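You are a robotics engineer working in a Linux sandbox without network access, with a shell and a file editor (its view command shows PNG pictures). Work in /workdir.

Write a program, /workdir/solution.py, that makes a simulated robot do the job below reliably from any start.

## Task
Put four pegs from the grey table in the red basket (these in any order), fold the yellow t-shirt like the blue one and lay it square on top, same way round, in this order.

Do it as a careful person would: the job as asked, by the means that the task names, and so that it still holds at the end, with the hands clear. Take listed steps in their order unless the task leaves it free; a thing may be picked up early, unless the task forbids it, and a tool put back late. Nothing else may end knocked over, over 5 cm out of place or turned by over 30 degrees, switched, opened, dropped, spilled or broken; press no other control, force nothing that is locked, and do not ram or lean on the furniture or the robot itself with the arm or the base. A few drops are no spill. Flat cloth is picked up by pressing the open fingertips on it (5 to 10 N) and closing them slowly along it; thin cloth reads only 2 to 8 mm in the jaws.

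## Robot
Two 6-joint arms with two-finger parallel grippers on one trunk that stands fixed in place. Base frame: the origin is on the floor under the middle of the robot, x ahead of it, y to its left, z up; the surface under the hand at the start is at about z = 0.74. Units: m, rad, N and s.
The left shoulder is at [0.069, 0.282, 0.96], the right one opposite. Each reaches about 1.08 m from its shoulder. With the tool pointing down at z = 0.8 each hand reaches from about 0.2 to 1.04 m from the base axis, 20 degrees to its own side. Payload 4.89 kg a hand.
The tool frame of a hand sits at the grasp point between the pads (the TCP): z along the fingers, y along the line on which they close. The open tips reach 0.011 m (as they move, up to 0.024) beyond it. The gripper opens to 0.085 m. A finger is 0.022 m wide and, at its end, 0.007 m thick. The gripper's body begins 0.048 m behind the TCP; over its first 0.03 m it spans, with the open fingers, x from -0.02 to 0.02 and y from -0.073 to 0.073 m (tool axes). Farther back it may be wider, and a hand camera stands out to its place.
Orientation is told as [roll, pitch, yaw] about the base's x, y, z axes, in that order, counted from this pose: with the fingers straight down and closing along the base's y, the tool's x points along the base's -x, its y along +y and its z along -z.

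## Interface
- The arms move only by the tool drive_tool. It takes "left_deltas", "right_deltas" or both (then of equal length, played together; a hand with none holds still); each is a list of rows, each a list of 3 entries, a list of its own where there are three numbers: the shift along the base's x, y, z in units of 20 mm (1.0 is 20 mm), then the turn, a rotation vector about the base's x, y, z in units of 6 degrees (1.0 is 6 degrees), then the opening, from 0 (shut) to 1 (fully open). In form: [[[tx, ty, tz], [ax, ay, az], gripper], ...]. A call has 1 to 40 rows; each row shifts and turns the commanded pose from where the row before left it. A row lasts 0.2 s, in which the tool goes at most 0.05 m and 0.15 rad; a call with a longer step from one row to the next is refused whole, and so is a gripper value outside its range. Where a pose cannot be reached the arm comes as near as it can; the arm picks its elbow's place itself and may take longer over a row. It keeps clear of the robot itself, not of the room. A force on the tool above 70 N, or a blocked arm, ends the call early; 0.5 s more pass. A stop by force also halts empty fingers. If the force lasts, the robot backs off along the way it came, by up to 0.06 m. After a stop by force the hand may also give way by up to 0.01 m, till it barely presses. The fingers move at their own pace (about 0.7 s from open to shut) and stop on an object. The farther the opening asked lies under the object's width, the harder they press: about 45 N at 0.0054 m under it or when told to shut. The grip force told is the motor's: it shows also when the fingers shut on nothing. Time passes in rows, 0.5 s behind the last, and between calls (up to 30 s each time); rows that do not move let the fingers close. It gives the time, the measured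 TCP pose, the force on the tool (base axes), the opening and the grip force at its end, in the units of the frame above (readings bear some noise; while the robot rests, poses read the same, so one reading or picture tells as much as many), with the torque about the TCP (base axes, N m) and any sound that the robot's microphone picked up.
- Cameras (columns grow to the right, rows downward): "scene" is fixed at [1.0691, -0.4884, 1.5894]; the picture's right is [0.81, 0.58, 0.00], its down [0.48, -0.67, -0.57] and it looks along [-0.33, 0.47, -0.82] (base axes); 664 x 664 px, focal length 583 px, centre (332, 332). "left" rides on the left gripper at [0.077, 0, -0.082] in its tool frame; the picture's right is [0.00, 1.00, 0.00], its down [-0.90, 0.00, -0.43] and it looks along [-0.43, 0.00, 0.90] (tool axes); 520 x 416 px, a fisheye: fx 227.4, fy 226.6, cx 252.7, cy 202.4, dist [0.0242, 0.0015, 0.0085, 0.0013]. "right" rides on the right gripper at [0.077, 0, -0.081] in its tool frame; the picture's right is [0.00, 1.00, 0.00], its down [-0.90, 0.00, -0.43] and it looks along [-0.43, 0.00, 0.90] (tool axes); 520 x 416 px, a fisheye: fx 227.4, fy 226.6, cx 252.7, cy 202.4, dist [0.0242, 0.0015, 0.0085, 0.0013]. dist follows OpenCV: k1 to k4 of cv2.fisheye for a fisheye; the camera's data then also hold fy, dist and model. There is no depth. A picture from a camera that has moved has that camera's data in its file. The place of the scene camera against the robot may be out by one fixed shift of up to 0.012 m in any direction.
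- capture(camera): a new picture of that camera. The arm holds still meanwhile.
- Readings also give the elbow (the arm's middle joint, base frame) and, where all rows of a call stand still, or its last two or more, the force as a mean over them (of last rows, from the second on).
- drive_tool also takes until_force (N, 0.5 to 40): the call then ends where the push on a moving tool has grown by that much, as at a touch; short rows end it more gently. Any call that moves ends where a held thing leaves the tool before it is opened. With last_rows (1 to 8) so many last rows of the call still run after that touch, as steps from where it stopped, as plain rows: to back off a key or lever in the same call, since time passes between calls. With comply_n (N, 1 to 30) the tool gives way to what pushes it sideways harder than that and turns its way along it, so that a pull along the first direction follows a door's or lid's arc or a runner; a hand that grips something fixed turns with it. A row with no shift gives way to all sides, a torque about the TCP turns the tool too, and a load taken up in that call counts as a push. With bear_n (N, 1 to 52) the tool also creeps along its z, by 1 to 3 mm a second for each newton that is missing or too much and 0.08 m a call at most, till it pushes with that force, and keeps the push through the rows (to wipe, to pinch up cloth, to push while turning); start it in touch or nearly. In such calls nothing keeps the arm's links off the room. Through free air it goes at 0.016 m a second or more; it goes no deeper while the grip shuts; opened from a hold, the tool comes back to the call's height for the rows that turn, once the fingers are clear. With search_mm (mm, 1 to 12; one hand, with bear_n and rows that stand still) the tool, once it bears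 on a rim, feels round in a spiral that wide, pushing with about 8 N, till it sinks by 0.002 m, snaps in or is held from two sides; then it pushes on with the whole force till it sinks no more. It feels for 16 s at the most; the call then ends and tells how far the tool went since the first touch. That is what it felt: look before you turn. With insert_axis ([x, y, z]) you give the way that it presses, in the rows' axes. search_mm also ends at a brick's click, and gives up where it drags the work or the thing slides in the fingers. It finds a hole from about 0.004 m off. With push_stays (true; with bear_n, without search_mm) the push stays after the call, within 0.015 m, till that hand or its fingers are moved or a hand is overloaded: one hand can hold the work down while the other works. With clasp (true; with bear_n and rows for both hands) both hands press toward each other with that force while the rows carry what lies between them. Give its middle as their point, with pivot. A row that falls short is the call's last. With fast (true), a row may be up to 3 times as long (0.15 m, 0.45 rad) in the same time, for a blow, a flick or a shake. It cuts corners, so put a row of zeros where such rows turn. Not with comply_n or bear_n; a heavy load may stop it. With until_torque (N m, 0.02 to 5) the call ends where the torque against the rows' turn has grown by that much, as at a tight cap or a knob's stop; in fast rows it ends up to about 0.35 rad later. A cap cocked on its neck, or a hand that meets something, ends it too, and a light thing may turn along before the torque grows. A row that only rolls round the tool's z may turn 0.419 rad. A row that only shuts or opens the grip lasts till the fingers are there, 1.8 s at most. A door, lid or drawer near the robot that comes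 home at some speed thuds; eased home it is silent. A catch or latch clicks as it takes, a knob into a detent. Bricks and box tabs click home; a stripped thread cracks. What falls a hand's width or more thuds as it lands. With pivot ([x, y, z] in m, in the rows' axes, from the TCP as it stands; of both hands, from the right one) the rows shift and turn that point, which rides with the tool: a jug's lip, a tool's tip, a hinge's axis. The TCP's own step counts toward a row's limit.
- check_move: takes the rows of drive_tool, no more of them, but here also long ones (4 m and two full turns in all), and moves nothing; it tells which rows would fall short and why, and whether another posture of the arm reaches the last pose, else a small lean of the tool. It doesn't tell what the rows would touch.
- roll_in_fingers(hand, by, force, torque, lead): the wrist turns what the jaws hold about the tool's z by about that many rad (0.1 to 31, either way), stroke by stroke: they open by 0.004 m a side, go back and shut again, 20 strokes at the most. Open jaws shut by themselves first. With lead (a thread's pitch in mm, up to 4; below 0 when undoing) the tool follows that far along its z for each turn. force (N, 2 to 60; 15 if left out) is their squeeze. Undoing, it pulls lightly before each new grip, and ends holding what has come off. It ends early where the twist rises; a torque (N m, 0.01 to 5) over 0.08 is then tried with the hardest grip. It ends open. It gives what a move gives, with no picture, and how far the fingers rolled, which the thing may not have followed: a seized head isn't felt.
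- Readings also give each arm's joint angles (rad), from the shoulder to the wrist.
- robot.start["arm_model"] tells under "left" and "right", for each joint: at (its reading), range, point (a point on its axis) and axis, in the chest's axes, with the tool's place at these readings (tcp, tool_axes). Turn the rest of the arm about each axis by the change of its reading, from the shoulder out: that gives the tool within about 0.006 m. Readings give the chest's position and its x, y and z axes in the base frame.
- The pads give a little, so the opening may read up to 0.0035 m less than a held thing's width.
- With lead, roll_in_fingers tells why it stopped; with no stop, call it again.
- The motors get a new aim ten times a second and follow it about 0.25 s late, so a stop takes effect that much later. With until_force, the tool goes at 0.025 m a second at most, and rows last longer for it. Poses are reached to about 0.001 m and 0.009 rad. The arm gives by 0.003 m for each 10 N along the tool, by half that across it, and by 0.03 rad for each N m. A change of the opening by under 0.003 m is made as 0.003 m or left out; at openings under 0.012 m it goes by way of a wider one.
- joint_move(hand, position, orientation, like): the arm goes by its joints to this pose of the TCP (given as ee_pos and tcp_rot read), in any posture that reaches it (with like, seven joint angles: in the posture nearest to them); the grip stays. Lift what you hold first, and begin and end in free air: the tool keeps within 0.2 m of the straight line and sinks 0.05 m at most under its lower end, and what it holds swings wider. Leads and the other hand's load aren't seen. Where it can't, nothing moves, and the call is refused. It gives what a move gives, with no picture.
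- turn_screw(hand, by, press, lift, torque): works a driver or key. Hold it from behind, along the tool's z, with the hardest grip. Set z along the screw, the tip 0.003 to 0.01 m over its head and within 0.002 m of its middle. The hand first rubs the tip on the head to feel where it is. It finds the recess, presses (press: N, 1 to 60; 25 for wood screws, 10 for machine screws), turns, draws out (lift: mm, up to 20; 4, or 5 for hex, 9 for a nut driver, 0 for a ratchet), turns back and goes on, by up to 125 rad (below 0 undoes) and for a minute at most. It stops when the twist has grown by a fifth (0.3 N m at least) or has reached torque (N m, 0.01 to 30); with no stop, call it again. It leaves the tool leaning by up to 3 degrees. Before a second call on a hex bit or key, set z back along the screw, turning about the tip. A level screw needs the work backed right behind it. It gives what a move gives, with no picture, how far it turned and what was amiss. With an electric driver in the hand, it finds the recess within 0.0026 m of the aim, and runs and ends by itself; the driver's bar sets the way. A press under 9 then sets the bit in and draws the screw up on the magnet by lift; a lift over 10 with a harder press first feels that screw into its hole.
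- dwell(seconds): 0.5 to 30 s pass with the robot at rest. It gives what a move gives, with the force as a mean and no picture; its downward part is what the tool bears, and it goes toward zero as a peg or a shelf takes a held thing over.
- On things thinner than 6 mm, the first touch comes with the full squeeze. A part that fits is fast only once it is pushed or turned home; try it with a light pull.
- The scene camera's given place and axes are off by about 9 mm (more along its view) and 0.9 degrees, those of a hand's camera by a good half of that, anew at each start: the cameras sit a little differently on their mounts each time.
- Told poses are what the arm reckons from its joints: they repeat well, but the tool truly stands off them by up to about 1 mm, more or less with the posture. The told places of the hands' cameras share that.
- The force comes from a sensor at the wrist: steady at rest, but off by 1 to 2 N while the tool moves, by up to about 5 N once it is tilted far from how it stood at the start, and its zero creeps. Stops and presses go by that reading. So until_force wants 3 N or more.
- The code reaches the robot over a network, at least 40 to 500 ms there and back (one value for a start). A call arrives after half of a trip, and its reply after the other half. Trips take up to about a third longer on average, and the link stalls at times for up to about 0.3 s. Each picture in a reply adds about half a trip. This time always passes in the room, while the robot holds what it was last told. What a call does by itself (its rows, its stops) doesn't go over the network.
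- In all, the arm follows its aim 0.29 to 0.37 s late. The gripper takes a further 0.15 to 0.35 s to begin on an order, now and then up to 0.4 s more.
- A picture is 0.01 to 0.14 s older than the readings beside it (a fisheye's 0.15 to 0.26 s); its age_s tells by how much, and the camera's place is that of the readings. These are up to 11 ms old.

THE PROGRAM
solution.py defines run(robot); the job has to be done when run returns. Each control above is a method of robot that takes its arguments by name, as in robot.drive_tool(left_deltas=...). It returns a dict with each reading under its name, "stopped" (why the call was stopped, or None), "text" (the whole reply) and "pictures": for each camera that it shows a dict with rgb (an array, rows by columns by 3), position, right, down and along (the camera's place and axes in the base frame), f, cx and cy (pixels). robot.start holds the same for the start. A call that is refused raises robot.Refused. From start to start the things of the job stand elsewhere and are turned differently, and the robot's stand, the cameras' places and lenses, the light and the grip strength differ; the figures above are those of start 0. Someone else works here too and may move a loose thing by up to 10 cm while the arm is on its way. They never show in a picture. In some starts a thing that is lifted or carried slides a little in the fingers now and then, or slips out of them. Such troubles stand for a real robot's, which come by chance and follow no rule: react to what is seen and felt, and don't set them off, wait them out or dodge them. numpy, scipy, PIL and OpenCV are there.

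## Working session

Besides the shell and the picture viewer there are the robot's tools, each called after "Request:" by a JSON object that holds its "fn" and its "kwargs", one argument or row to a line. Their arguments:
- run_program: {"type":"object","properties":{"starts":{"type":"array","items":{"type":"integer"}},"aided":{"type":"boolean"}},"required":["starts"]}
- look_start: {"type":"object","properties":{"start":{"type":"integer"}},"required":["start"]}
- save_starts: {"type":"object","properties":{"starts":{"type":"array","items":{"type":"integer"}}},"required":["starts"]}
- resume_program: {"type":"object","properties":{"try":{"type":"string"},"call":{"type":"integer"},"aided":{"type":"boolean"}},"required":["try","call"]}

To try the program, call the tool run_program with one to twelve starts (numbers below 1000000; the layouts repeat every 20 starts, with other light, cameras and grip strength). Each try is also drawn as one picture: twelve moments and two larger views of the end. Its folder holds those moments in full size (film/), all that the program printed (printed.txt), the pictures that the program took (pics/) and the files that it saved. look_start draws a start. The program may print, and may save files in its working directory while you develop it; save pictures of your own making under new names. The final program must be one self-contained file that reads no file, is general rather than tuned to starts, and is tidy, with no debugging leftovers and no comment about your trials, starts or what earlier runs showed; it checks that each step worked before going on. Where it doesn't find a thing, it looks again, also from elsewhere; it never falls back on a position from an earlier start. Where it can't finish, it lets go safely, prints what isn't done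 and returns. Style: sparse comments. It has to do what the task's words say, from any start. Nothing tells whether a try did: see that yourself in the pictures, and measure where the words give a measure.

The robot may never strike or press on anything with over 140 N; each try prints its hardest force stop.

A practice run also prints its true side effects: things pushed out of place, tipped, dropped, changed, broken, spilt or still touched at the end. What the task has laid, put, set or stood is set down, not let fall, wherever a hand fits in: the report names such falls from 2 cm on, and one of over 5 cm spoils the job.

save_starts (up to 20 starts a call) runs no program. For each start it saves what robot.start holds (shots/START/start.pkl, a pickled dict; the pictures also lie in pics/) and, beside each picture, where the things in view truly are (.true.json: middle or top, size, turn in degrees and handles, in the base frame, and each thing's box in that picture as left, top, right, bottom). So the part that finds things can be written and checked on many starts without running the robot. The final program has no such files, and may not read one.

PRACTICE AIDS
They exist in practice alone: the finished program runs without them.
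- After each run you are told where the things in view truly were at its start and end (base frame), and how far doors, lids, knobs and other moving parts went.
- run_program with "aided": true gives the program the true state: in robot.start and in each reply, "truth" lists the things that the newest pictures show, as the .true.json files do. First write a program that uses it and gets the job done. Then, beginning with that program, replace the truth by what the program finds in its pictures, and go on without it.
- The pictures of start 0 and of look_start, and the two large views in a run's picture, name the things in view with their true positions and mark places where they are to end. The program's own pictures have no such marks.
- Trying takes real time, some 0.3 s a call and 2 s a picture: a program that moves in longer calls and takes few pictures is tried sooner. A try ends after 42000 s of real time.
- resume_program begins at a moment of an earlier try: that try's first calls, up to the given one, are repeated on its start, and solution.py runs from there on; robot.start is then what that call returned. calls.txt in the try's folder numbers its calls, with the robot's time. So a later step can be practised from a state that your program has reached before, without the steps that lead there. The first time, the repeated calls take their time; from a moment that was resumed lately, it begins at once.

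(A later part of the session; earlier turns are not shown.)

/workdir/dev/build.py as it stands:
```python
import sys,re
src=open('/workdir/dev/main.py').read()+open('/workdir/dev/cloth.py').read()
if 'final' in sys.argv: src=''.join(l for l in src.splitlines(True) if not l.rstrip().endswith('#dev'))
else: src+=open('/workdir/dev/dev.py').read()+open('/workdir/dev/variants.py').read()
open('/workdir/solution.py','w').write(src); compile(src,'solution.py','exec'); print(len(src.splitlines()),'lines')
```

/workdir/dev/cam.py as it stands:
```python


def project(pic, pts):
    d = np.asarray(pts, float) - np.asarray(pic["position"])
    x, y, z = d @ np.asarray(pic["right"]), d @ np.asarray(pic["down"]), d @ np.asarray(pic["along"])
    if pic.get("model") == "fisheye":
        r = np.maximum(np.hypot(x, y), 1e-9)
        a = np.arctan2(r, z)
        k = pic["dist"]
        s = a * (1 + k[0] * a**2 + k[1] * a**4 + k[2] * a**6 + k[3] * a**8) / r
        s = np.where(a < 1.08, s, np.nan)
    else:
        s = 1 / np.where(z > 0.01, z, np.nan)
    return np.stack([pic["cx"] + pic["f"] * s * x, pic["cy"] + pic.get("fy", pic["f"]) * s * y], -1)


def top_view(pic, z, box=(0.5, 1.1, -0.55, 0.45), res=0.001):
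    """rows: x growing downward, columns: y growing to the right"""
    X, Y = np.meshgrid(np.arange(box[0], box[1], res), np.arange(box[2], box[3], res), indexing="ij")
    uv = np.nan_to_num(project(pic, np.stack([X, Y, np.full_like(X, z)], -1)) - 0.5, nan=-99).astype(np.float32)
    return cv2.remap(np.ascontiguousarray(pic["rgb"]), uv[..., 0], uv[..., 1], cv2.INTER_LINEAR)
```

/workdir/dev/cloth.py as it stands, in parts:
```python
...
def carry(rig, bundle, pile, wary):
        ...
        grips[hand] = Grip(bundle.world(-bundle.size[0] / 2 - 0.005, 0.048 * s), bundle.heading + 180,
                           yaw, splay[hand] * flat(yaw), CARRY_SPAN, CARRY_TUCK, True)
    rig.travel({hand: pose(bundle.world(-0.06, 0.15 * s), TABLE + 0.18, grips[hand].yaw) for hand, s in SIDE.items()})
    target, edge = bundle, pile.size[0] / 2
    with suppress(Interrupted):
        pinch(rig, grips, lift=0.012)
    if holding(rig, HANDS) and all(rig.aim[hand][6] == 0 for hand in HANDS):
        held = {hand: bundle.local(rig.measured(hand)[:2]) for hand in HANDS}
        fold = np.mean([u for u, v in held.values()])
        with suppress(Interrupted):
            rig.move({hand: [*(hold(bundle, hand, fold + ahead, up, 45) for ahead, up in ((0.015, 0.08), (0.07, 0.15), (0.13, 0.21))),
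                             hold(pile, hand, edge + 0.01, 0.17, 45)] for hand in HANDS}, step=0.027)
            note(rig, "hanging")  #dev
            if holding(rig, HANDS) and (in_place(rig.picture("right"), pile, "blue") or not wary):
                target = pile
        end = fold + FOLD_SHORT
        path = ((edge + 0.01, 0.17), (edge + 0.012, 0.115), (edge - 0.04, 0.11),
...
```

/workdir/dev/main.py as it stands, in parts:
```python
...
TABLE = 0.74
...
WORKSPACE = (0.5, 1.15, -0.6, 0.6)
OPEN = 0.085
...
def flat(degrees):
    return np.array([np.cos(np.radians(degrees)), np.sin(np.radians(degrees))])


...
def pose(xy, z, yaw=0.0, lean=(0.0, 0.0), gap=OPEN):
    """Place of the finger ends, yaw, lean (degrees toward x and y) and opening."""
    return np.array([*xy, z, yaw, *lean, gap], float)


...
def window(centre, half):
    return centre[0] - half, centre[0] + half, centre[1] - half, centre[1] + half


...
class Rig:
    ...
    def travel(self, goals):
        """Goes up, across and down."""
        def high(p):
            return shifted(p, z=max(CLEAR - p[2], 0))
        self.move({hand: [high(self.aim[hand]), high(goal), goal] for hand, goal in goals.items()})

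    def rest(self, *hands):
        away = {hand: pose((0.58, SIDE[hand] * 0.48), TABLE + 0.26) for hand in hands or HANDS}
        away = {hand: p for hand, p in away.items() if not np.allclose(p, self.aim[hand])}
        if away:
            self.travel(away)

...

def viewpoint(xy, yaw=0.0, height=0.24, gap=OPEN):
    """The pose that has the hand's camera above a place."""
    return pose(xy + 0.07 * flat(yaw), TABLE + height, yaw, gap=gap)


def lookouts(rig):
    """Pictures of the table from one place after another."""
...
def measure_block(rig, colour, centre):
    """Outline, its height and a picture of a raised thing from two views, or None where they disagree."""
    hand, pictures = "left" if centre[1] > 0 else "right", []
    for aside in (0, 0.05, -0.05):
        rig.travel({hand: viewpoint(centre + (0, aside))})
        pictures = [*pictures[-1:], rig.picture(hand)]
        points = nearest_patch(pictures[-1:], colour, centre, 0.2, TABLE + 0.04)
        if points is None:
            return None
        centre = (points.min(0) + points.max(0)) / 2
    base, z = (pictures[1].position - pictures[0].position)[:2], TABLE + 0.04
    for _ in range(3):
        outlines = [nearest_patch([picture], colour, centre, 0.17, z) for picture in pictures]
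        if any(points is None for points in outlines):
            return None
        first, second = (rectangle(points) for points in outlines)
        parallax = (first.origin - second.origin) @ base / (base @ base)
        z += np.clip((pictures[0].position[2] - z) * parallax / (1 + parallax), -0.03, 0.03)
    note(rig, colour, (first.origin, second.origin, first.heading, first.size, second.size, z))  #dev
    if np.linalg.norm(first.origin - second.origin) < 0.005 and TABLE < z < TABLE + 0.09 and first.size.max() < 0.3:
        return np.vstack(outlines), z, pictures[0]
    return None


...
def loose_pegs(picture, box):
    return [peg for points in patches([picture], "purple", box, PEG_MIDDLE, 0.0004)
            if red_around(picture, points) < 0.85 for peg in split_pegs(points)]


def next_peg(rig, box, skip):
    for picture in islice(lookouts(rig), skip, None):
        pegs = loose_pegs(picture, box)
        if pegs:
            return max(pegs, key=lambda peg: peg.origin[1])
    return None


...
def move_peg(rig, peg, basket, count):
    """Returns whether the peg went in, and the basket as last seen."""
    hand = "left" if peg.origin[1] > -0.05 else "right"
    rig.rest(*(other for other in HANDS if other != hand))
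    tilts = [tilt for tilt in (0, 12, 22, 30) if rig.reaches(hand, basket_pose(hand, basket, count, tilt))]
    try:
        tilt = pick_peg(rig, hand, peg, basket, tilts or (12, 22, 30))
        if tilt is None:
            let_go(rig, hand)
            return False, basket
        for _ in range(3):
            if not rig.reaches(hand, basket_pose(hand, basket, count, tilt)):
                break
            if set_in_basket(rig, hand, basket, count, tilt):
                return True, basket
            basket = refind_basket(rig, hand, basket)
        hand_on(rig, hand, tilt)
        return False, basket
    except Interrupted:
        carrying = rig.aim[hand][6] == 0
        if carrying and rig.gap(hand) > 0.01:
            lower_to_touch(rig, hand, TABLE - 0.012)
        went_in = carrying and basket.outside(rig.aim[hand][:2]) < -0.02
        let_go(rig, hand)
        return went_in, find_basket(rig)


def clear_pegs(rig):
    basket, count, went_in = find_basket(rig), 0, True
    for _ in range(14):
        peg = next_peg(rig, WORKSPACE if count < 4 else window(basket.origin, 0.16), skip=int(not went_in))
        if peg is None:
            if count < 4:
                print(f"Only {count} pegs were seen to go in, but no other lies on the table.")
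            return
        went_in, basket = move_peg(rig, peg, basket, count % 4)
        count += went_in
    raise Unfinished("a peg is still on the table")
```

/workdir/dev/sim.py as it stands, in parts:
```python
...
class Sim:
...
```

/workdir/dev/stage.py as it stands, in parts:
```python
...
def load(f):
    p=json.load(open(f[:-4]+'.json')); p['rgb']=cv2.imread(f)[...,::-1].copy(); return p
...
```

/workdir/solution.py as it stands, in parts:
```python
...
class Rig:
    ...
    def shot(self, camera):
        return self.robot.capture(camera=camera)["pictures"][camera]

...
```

View /workdir/pics/a.png

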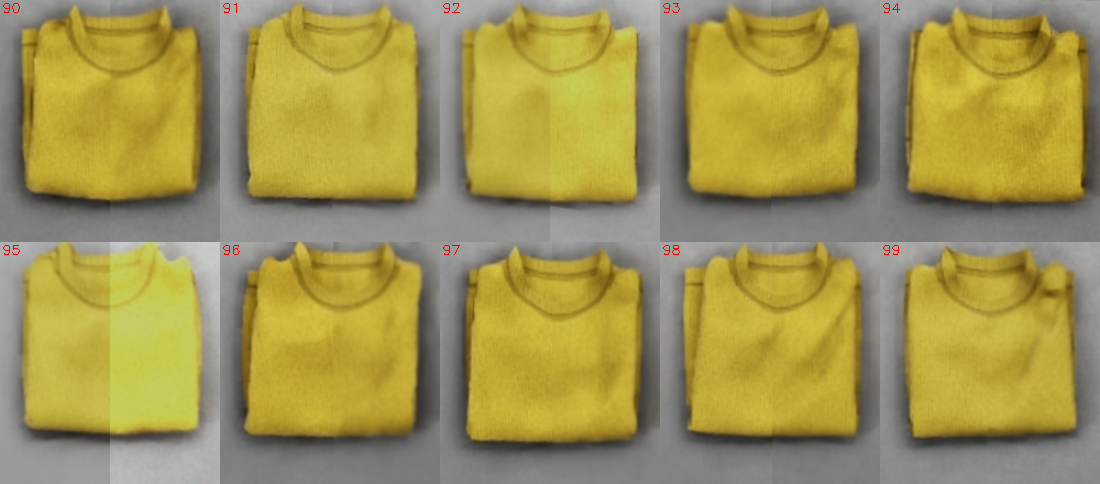

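```bash
cd /workdir && python3 - <<'EOF'
import ast,collections
t=ast.parse(open('solution.py').read())
loads=collections.Counter(n.id for n in ast.walk(t) if isinstance(n,ast.Name) and isinstance(n.ctx,ast.Load))
attrs=collections.Counter(n.attr for n in ast.walk(t) if isinstance(n,ast.Attribute))
for n in ast.walk(t):
    if isinstance(n,(ast.FunctionDef,ast.ClassDef)) and not loads[n.name] and not attrs[n.name] and not n.name.startswith('__'): print('unused def',n.name)
    if isinstance(n,(ast.Import,ast.ImportFrom)):
        for a in n.names:
            if not loads[a.asname or a.name]: print('unused import',a.name)
for f in [n for n in ast.walk(t) if isinstance(n,ast.FunctionDef)]:
    L={n.id for n in ast.walk(f) if isinstance(n,ast.Name) and isinstance(n.ctx,ast.Load)}
    S={n.id for n in ast.walk(f) if isinstance(n,ast.Name) and isinstance(n.ctx,ast.Store)}|{a.arg for a in f.args.args}
    if S-L-{'_','self'}: print(f.name,S-L-{'_','self'})
for n in t.body:
    if isinstance(n,ast.Assign):
        for x in ast.walk(n.targets[0]):
            if isinstance(x,ast.Name) and not loads[x.id]: print('unused const',x.id)
EOF
for o in "100" "101 slip=2" "102 slip=6" "103 pile=0.03,-0.06" "104 basket=0.02,0.07" "105 blind=1" "106 slip=11"; do ( python3 dev/sim.py $o > "/tmp/sim_${o// /_}.txt" 2>&1 & ) ; done; sleep 240; tail -n 4 /tmp/sim_1*.txt | cut -c1-220
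```

```text
unused def run
carry {'v'}
==> /tmp/sim_100.txt <==
!! call 132 t=256.6 n=9 reach L0.815 R0.783 clear 0.072 ('fing', 'fing') low 0.047 ('left', 'cam') at [ 0.959 -0.006  0.75 ] [ 0.958 -0.094  0.75 ]
  cloth [(array([ 0.959, -0.006,  0.746]), array([0.654, 0.003, 0.77 ])), (array([ 0.958, -0.094,  0.746]), array([ 0.654, -0.085,  0.77 ]))]
  cloth [(array([0.672, 0.005, 0.752]), array([ 0.656, -0.343,  0.8  ])), (array([ 0.664, -0.091,  0.75 ]), array([ 0.657, -0.439,  0.8  ]))]
clock 346.1 calls 167

==> /tmp/sim_101_slip=2.txt <==
!! call 164 t=302.8 n=9 reach L0.814 R0.782 clear 0.074 ('fing', 'fing') low 0.047 ('left', 'cam') at [ 0.959 -0.004  0.75 ] [ 0.957 -0.094  0.75 ]
  cloth [(array([ 0.959, -0.004,  0.746]), array([0.653, 0.003, 0.77 ])), (array([ 0.957, -0.094,  0.746]), array([ 0.654, -0.087,  0.77 ]))]
  cloth [(array([0.671, 0.005, 0.752]), array([ 0.655, -0.343,  0.8  ])), (array([ 0.663, -0.091,  0.75 ]), array([ 0.657, -0.439,  0.8  ]))]
clock 392.1 calls 199

==> /tmp/sim_102_slip=6.txt <==
  grab peg off [-0.0004 -0.    ] 0.1
  peg left at [0.713 0.269 0.749] 95
Not done: putting the pegs in the basket; folding the yellow t-shirt; laying it square on the blue one (a peg is still on the table).
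clock 301.2 calls 184

==> /tmp/sim_103_pile=0.03,-0.06.txt <==
!! call 181 t=374.1 n=26 reach L0.870 R0.539 clear 0.034 ('box', 'box') low 0.057 ('left', 'link') at [ 0.844 -0.4    0.951] [ 0.846 -0.496  0.951]
!! call 183 t=377.9 n=14 reach L0.870 R0.532 clear 0.034 ('box', 'box') low 0.075 ('left', 'link') at [ 0.686 -0.403  0.8  ] [ 0.687 -0.499  0.8  ]
  cloth [(array([0.672, 0.004, 0.752]), array([ 0.685, -0.403,  0.8  ])), (array([ 0.662, -0.091,  0.75 ]), array([ 0.687, -0.499,  0.8  ]))]
clock 393.7 calls 189

==> /tmp/sim_104_basket=0.02,0.07.txt <==
  cloth [(array([ 0.872, -0.241,  0.744]), array([ 0.875, -0.041,  0.762]))]
  cloth [(array([ 0.959, -0.006,  0.747]), array([0.653, 0.003, 0.77 ])), (array([ 0.957, -0.096,  0.746]), array([ 0.654, -0.087,  0.77 ]))]
  cloth [(array([0.672, 0.005, 0.752]), array([ 0.656, -0.343,  0.799])), (array([ 0.663, -0.09 ,  0.75 ]), array([ 0.657, -0.438,  0.799]))]
clock 430.9 calls 213

==> /tmp/sim_105_blind=1.txt <==
  cloth [(array([ 0.869, -0.238,  0.744]), array([ 0.87 , -0.042,  0.762]))]
  cloth [(array([ 0.96 , -0.006,  0.747]), array([0.652, 0.001, 0.77 ])), (array([ 0.957, -0.094,  0.746]), array([ 0.654, -0.087,  0.77 ]))]
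  cloth [(array([0.672, 0.003, 0.752]), array([ 0.655, -0.344,  0.799])), (array([ 0.664, -0.092,  0.75 ]), array([ 0.657, -0.439,  0.799]))]
clock 378.4 calls 192

==> /tmp/sim_106_slip=11.txt <==
!! call 130 t=255.4 n=9 reach L0.814 R0.785 clear 0.072 ('fing', 'fing') low 0.047 ('left', 'cam') at [ 0.959 -0.005  0.75 ] [ 0.958 -0.093  0.75 ]
  cloth [(array([ 0.959, -0.005,  0.746]), array([ 0.652, -0.001,  0.77 ])), (array([ 0.958, -0.093,  0.746]), array([ 0.655, -0.089,  0.77 ]))]
  cloth [(array([0.673, 0.003, 0.752]), array([ 0.656, -0.343,  0.8  ])), (array([ 0.664, -0.092,  0.75 ]), array([ 0.657, -0.439,  0.8  ]))]
clock 344.9 calls 165
```

```bash
cd /workdir && cut -c1-200 "/tmp/sim_102_slip=6.txt"; python3 - <<'EOF'
import json
for c in ('scene',):
    for t in json.load(open('/workdir/shots/102/pics/000_scene.true.json'))['things']: print(t['name'],t.get('centre'),t.get('yaw'),t.get('size'))
EOF
```

```text
{'left': array([ 0.0019,  0.0065,  0.0029, -0.0054, -0.003 ,  0.0043]), 'right': array([-0.0001,  0.0036, -0.0058,  0.0106,  0.0094, -0.0072]), 'scene': array([-0.0018, -0.0036, -0.0022,  0.01  , -0.0
  grab peg off [-0.0004  0.0004] -0.1
  peg left at [0.741 0.271 0.749] -85
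  grab peg off [-0.0008  0.0003] -0.2
  peg left at [0.709 0.269 0.749] -86
  grab peg off [-0.0005  0.    ] 0.1
  peg left at [0.737 0.271 0.749] 93
  grab peg off [-0.0004 -0.    ] 0.1
  peg left at [0.713 0.269 0.749] 95
Not done: putting the pegs in the basket; folding the yellow t-shirt; laying it square on the blue one (a peg is still on the table).
clock 301.2 calls 184
peg [0.922, -0.355, 0.748] -7.0 [0.084, 0.011, 0.016]
basket None -86.0 [0.124, 0.094]
peg [0.964, 0.254, 0.748] -3.0 [0.084, 0.011, 0.016]
peg [0.741, 0.143, 0.748] -3.0 [0.084, 0.011, 0.016]
peg [0.917, -0.305, 0.748] -10.0 [0.084, 0.011, 0.016]
yellow t-shirt [0.814, -0.05, 0.742] None None
red basket [0.725, 0.27, 0.765] -86.0 [0.14, 0.11, 0.05]
peg jaw [0.745, 0.155, 0.748] None None
folded blue t-shirt [0.718, -0.367, 0.77] -89.0 [0.163, 0.178, 0.02]
folded green t-shirt [0.727, -0.375, 0.75] -91.0 [0.163, 0.178, 0.02]
peg jaw [0.968, 0.265, 0.748] None None
```

```bash
cd /workdir && cat > /tmp/ghost.py <<'EOF'
import sys,os
sys.argv=['sim','102']
src=open('/workdir/dev/sim.py').read().split("if __name__")[0]; exec(src)
ns={}; exec(compile(open('/workdir/solution.py').read(),'solution.py','exec'),ns)
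m=Sim(102)
for p,(x,y,a) in zip(m.pegs,((.741,.271,-85),(.709,.269,-86),(.737,.271,93),(.713,.269,95))): p[:]=[np.array([x,y]),a,.756]
rig=ns['Rig'](m); ims=[]
for k,P in enumerate(ns['lookouts'](rig)):
    f=ns['loose_pegs'](P,ns['window'](m.basket,.16)); print(k,[(np.round(q.origin,3),np.round(q.size,3)) for q in f])
    ims.append(cv2.resize(P.shot['rgb'],(325,260)))
cv2.imwrite('/workdir/pics/a.png',np.hstack(ims)[...,::-1])
EOF
python3 /tmp/ghost.py | tail -5
```

```text
0 []
1 []
2 [(array([0.749, 0.22 ]), array([0.042, 0.024]))]
3 []
4 []
```

View /workdir/pics/a.png

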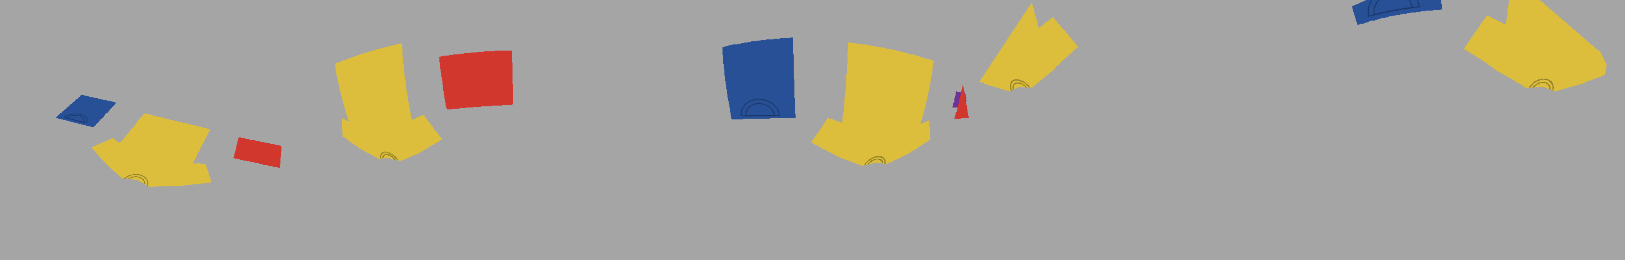

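```bash
cd /workdir && python3 - <<'EOF'
m=open('dev/main.py').read(); c=open('dev/cloth.py').read()
def rep(s,a,b):
    assert s.count(a)==1,(s.count(a),a)
    return s.replace(a,b)
m=rep(m,'''def next_peg(rig, box, skip):
    for picture in islice(lookouts(rig), skip, None):
        pegs = loose_pegs(picture, box)
        if pegs:
            return max(pegs, key=lambda peg: peg.origin[1])
    return None
''','''def next_peg(rig, skip):
    for picture in islice(lookouts(rig), skip, None):
        pegs = loose_pegs(picture, WORKSPACE)
        if pegs:
            return max(pegs, key=lambda peg: peg.origin[1])
    return None


def stray_peg(rig, basket):
    """A peg that has come to lie beside the basket, or None."""
    hand = nearer_hand(basket.origin)
    rig.rest()
    rig.travel({hand: viewpoint(basket.origin)})
    return next(iter(loose_pegs(rig.picture(hand), window(basket.origin, 0.17))), None)
''')
m=rep(m,'''        peg = next_peg(rig, WORKSPACE if count < 4 else window(basket.origin, 0.16), skip=int(not went_in))
''','''        peg = next_peg(rig, skip=int(not went_in)) if count < 4 else stray_peg(rig, basket)
''')
m=rep(m,'''    hand, pictures = "left" if centre[1] > 0 else "right", []
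''','''    hand, pictures = nearer_hand(centre), []
''')
m=rep(m,'''    hand = "left" if peg.origin[1] > -0.05 else "right"
''','''    hand = nearer_hand(peg.origin)
''')
m=rep(m,'''def viewpoint(xy, yaw=0.0, height=0.24, gap=OPEN):
    """The pose that has the hand's camera above a place."""
    return pose(xy + 0.07 * flat(yaw), TABLE + height, yaw, gap=gap)
''','''def nearer_hand(xy):
    return "left" if xy[1] > -0.05 else "right"


def viewpoint(xy, yaw=0.0, height=0.24):
    """The pose that has the hand's camera above a place."""
    return pose(xy + 0.07 * flat(yaw), TABLE + height, yaw)
''')
c=rep(c,"fold = np.mean([u for u, v in held.values()])","fold = np.mean([place[0] for place in held.values()])")
open('dev/main.py','w').write(m); open('dev/cloth.py','w').write(c)
EOF
grep -n "viewpoint(" dev/main.py dev/cloth.py; python3 dev/build.py final; rm /tmp/sim_1*; for o in "100" "101 slip=2" "102 slip=6" "104 basket=0.02,0.07" "105 blind=1" "107 slip=4" "108 slip=9" "109 pile=-0.03,0.05"; do python3 dev/sim.py $o > "/tmp/sim_${o// /_}.txt" 2>&1 & done; wait; for f in /tmp/sim_1*.txt; do echo $f $(grep -c "peg left" $f) $(grep -c '!!' $f) $(grep -i "not done\|error\|only" $f) $(tail -n1 $f); done; grep -h '!!' /tmp/sim_1*.txt | grep -v "L0.81" | cut -c1-200
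```

```text
dev/main.py:312:def viewpoint(xy, yaw=0.0, height=0.24):
dev/main.py:353:        rig.travel({hand: viewpoint(centre + (0, aside))})
dev/main.py:443:    rig.travel({hand: viewpoint(basket.origin)})
dev/cloth.py:107:        rig.travel({hand: viewpoint(centre + (0, 0.075 * s), 90 * s) for hand, s in SIDE.items()})
dev/cloth.py:371:        rig.travel({"right": viewpoint(pile.origin, height=0.28)})
1005 lines
/tmp/sim_100.txt 4 3 clock 342.8 calls 162
/tmp/sim_101_slip=2.txt 5 8 clock 380.6 calls 188
/tmp/sim_102_slip=6.txt 4 2 clock 373.2 calls 176
/tmp/sim_104_basket=0.02,0.07.txt 6 0 clock 418.8 calls 202
/tmp/sim_105_blind=1.txt 4 0 clock 375.1 calls 187
/tmp/sim_107_slip=4.txt 5 2 clock 380.3 calls 187
/tmp/sim_108_slip=9.txt 4 3 clock 343.0 calls 164
/tmp/sim_109_pile=-0.03,0.05.txt 4 0 clock 387.0 calls 180
!! call 47 t=79.5 n=4 reach L0.821 R0.501 clear 0.454 ('upper', 'upper') low 0.159 ('left', 'link') at [0.944 0.188 0.86 ] [ 0.58 -0.48  1.  ]
!! call 48 t=83.2 n=15 reach L0.821 R0.501 clear 0.454 ('upper', 'upper') low 0.194 ('left', 'link') at [0.58 0.48 1.  ] [ 0.58 -0.48  1.  ]
```

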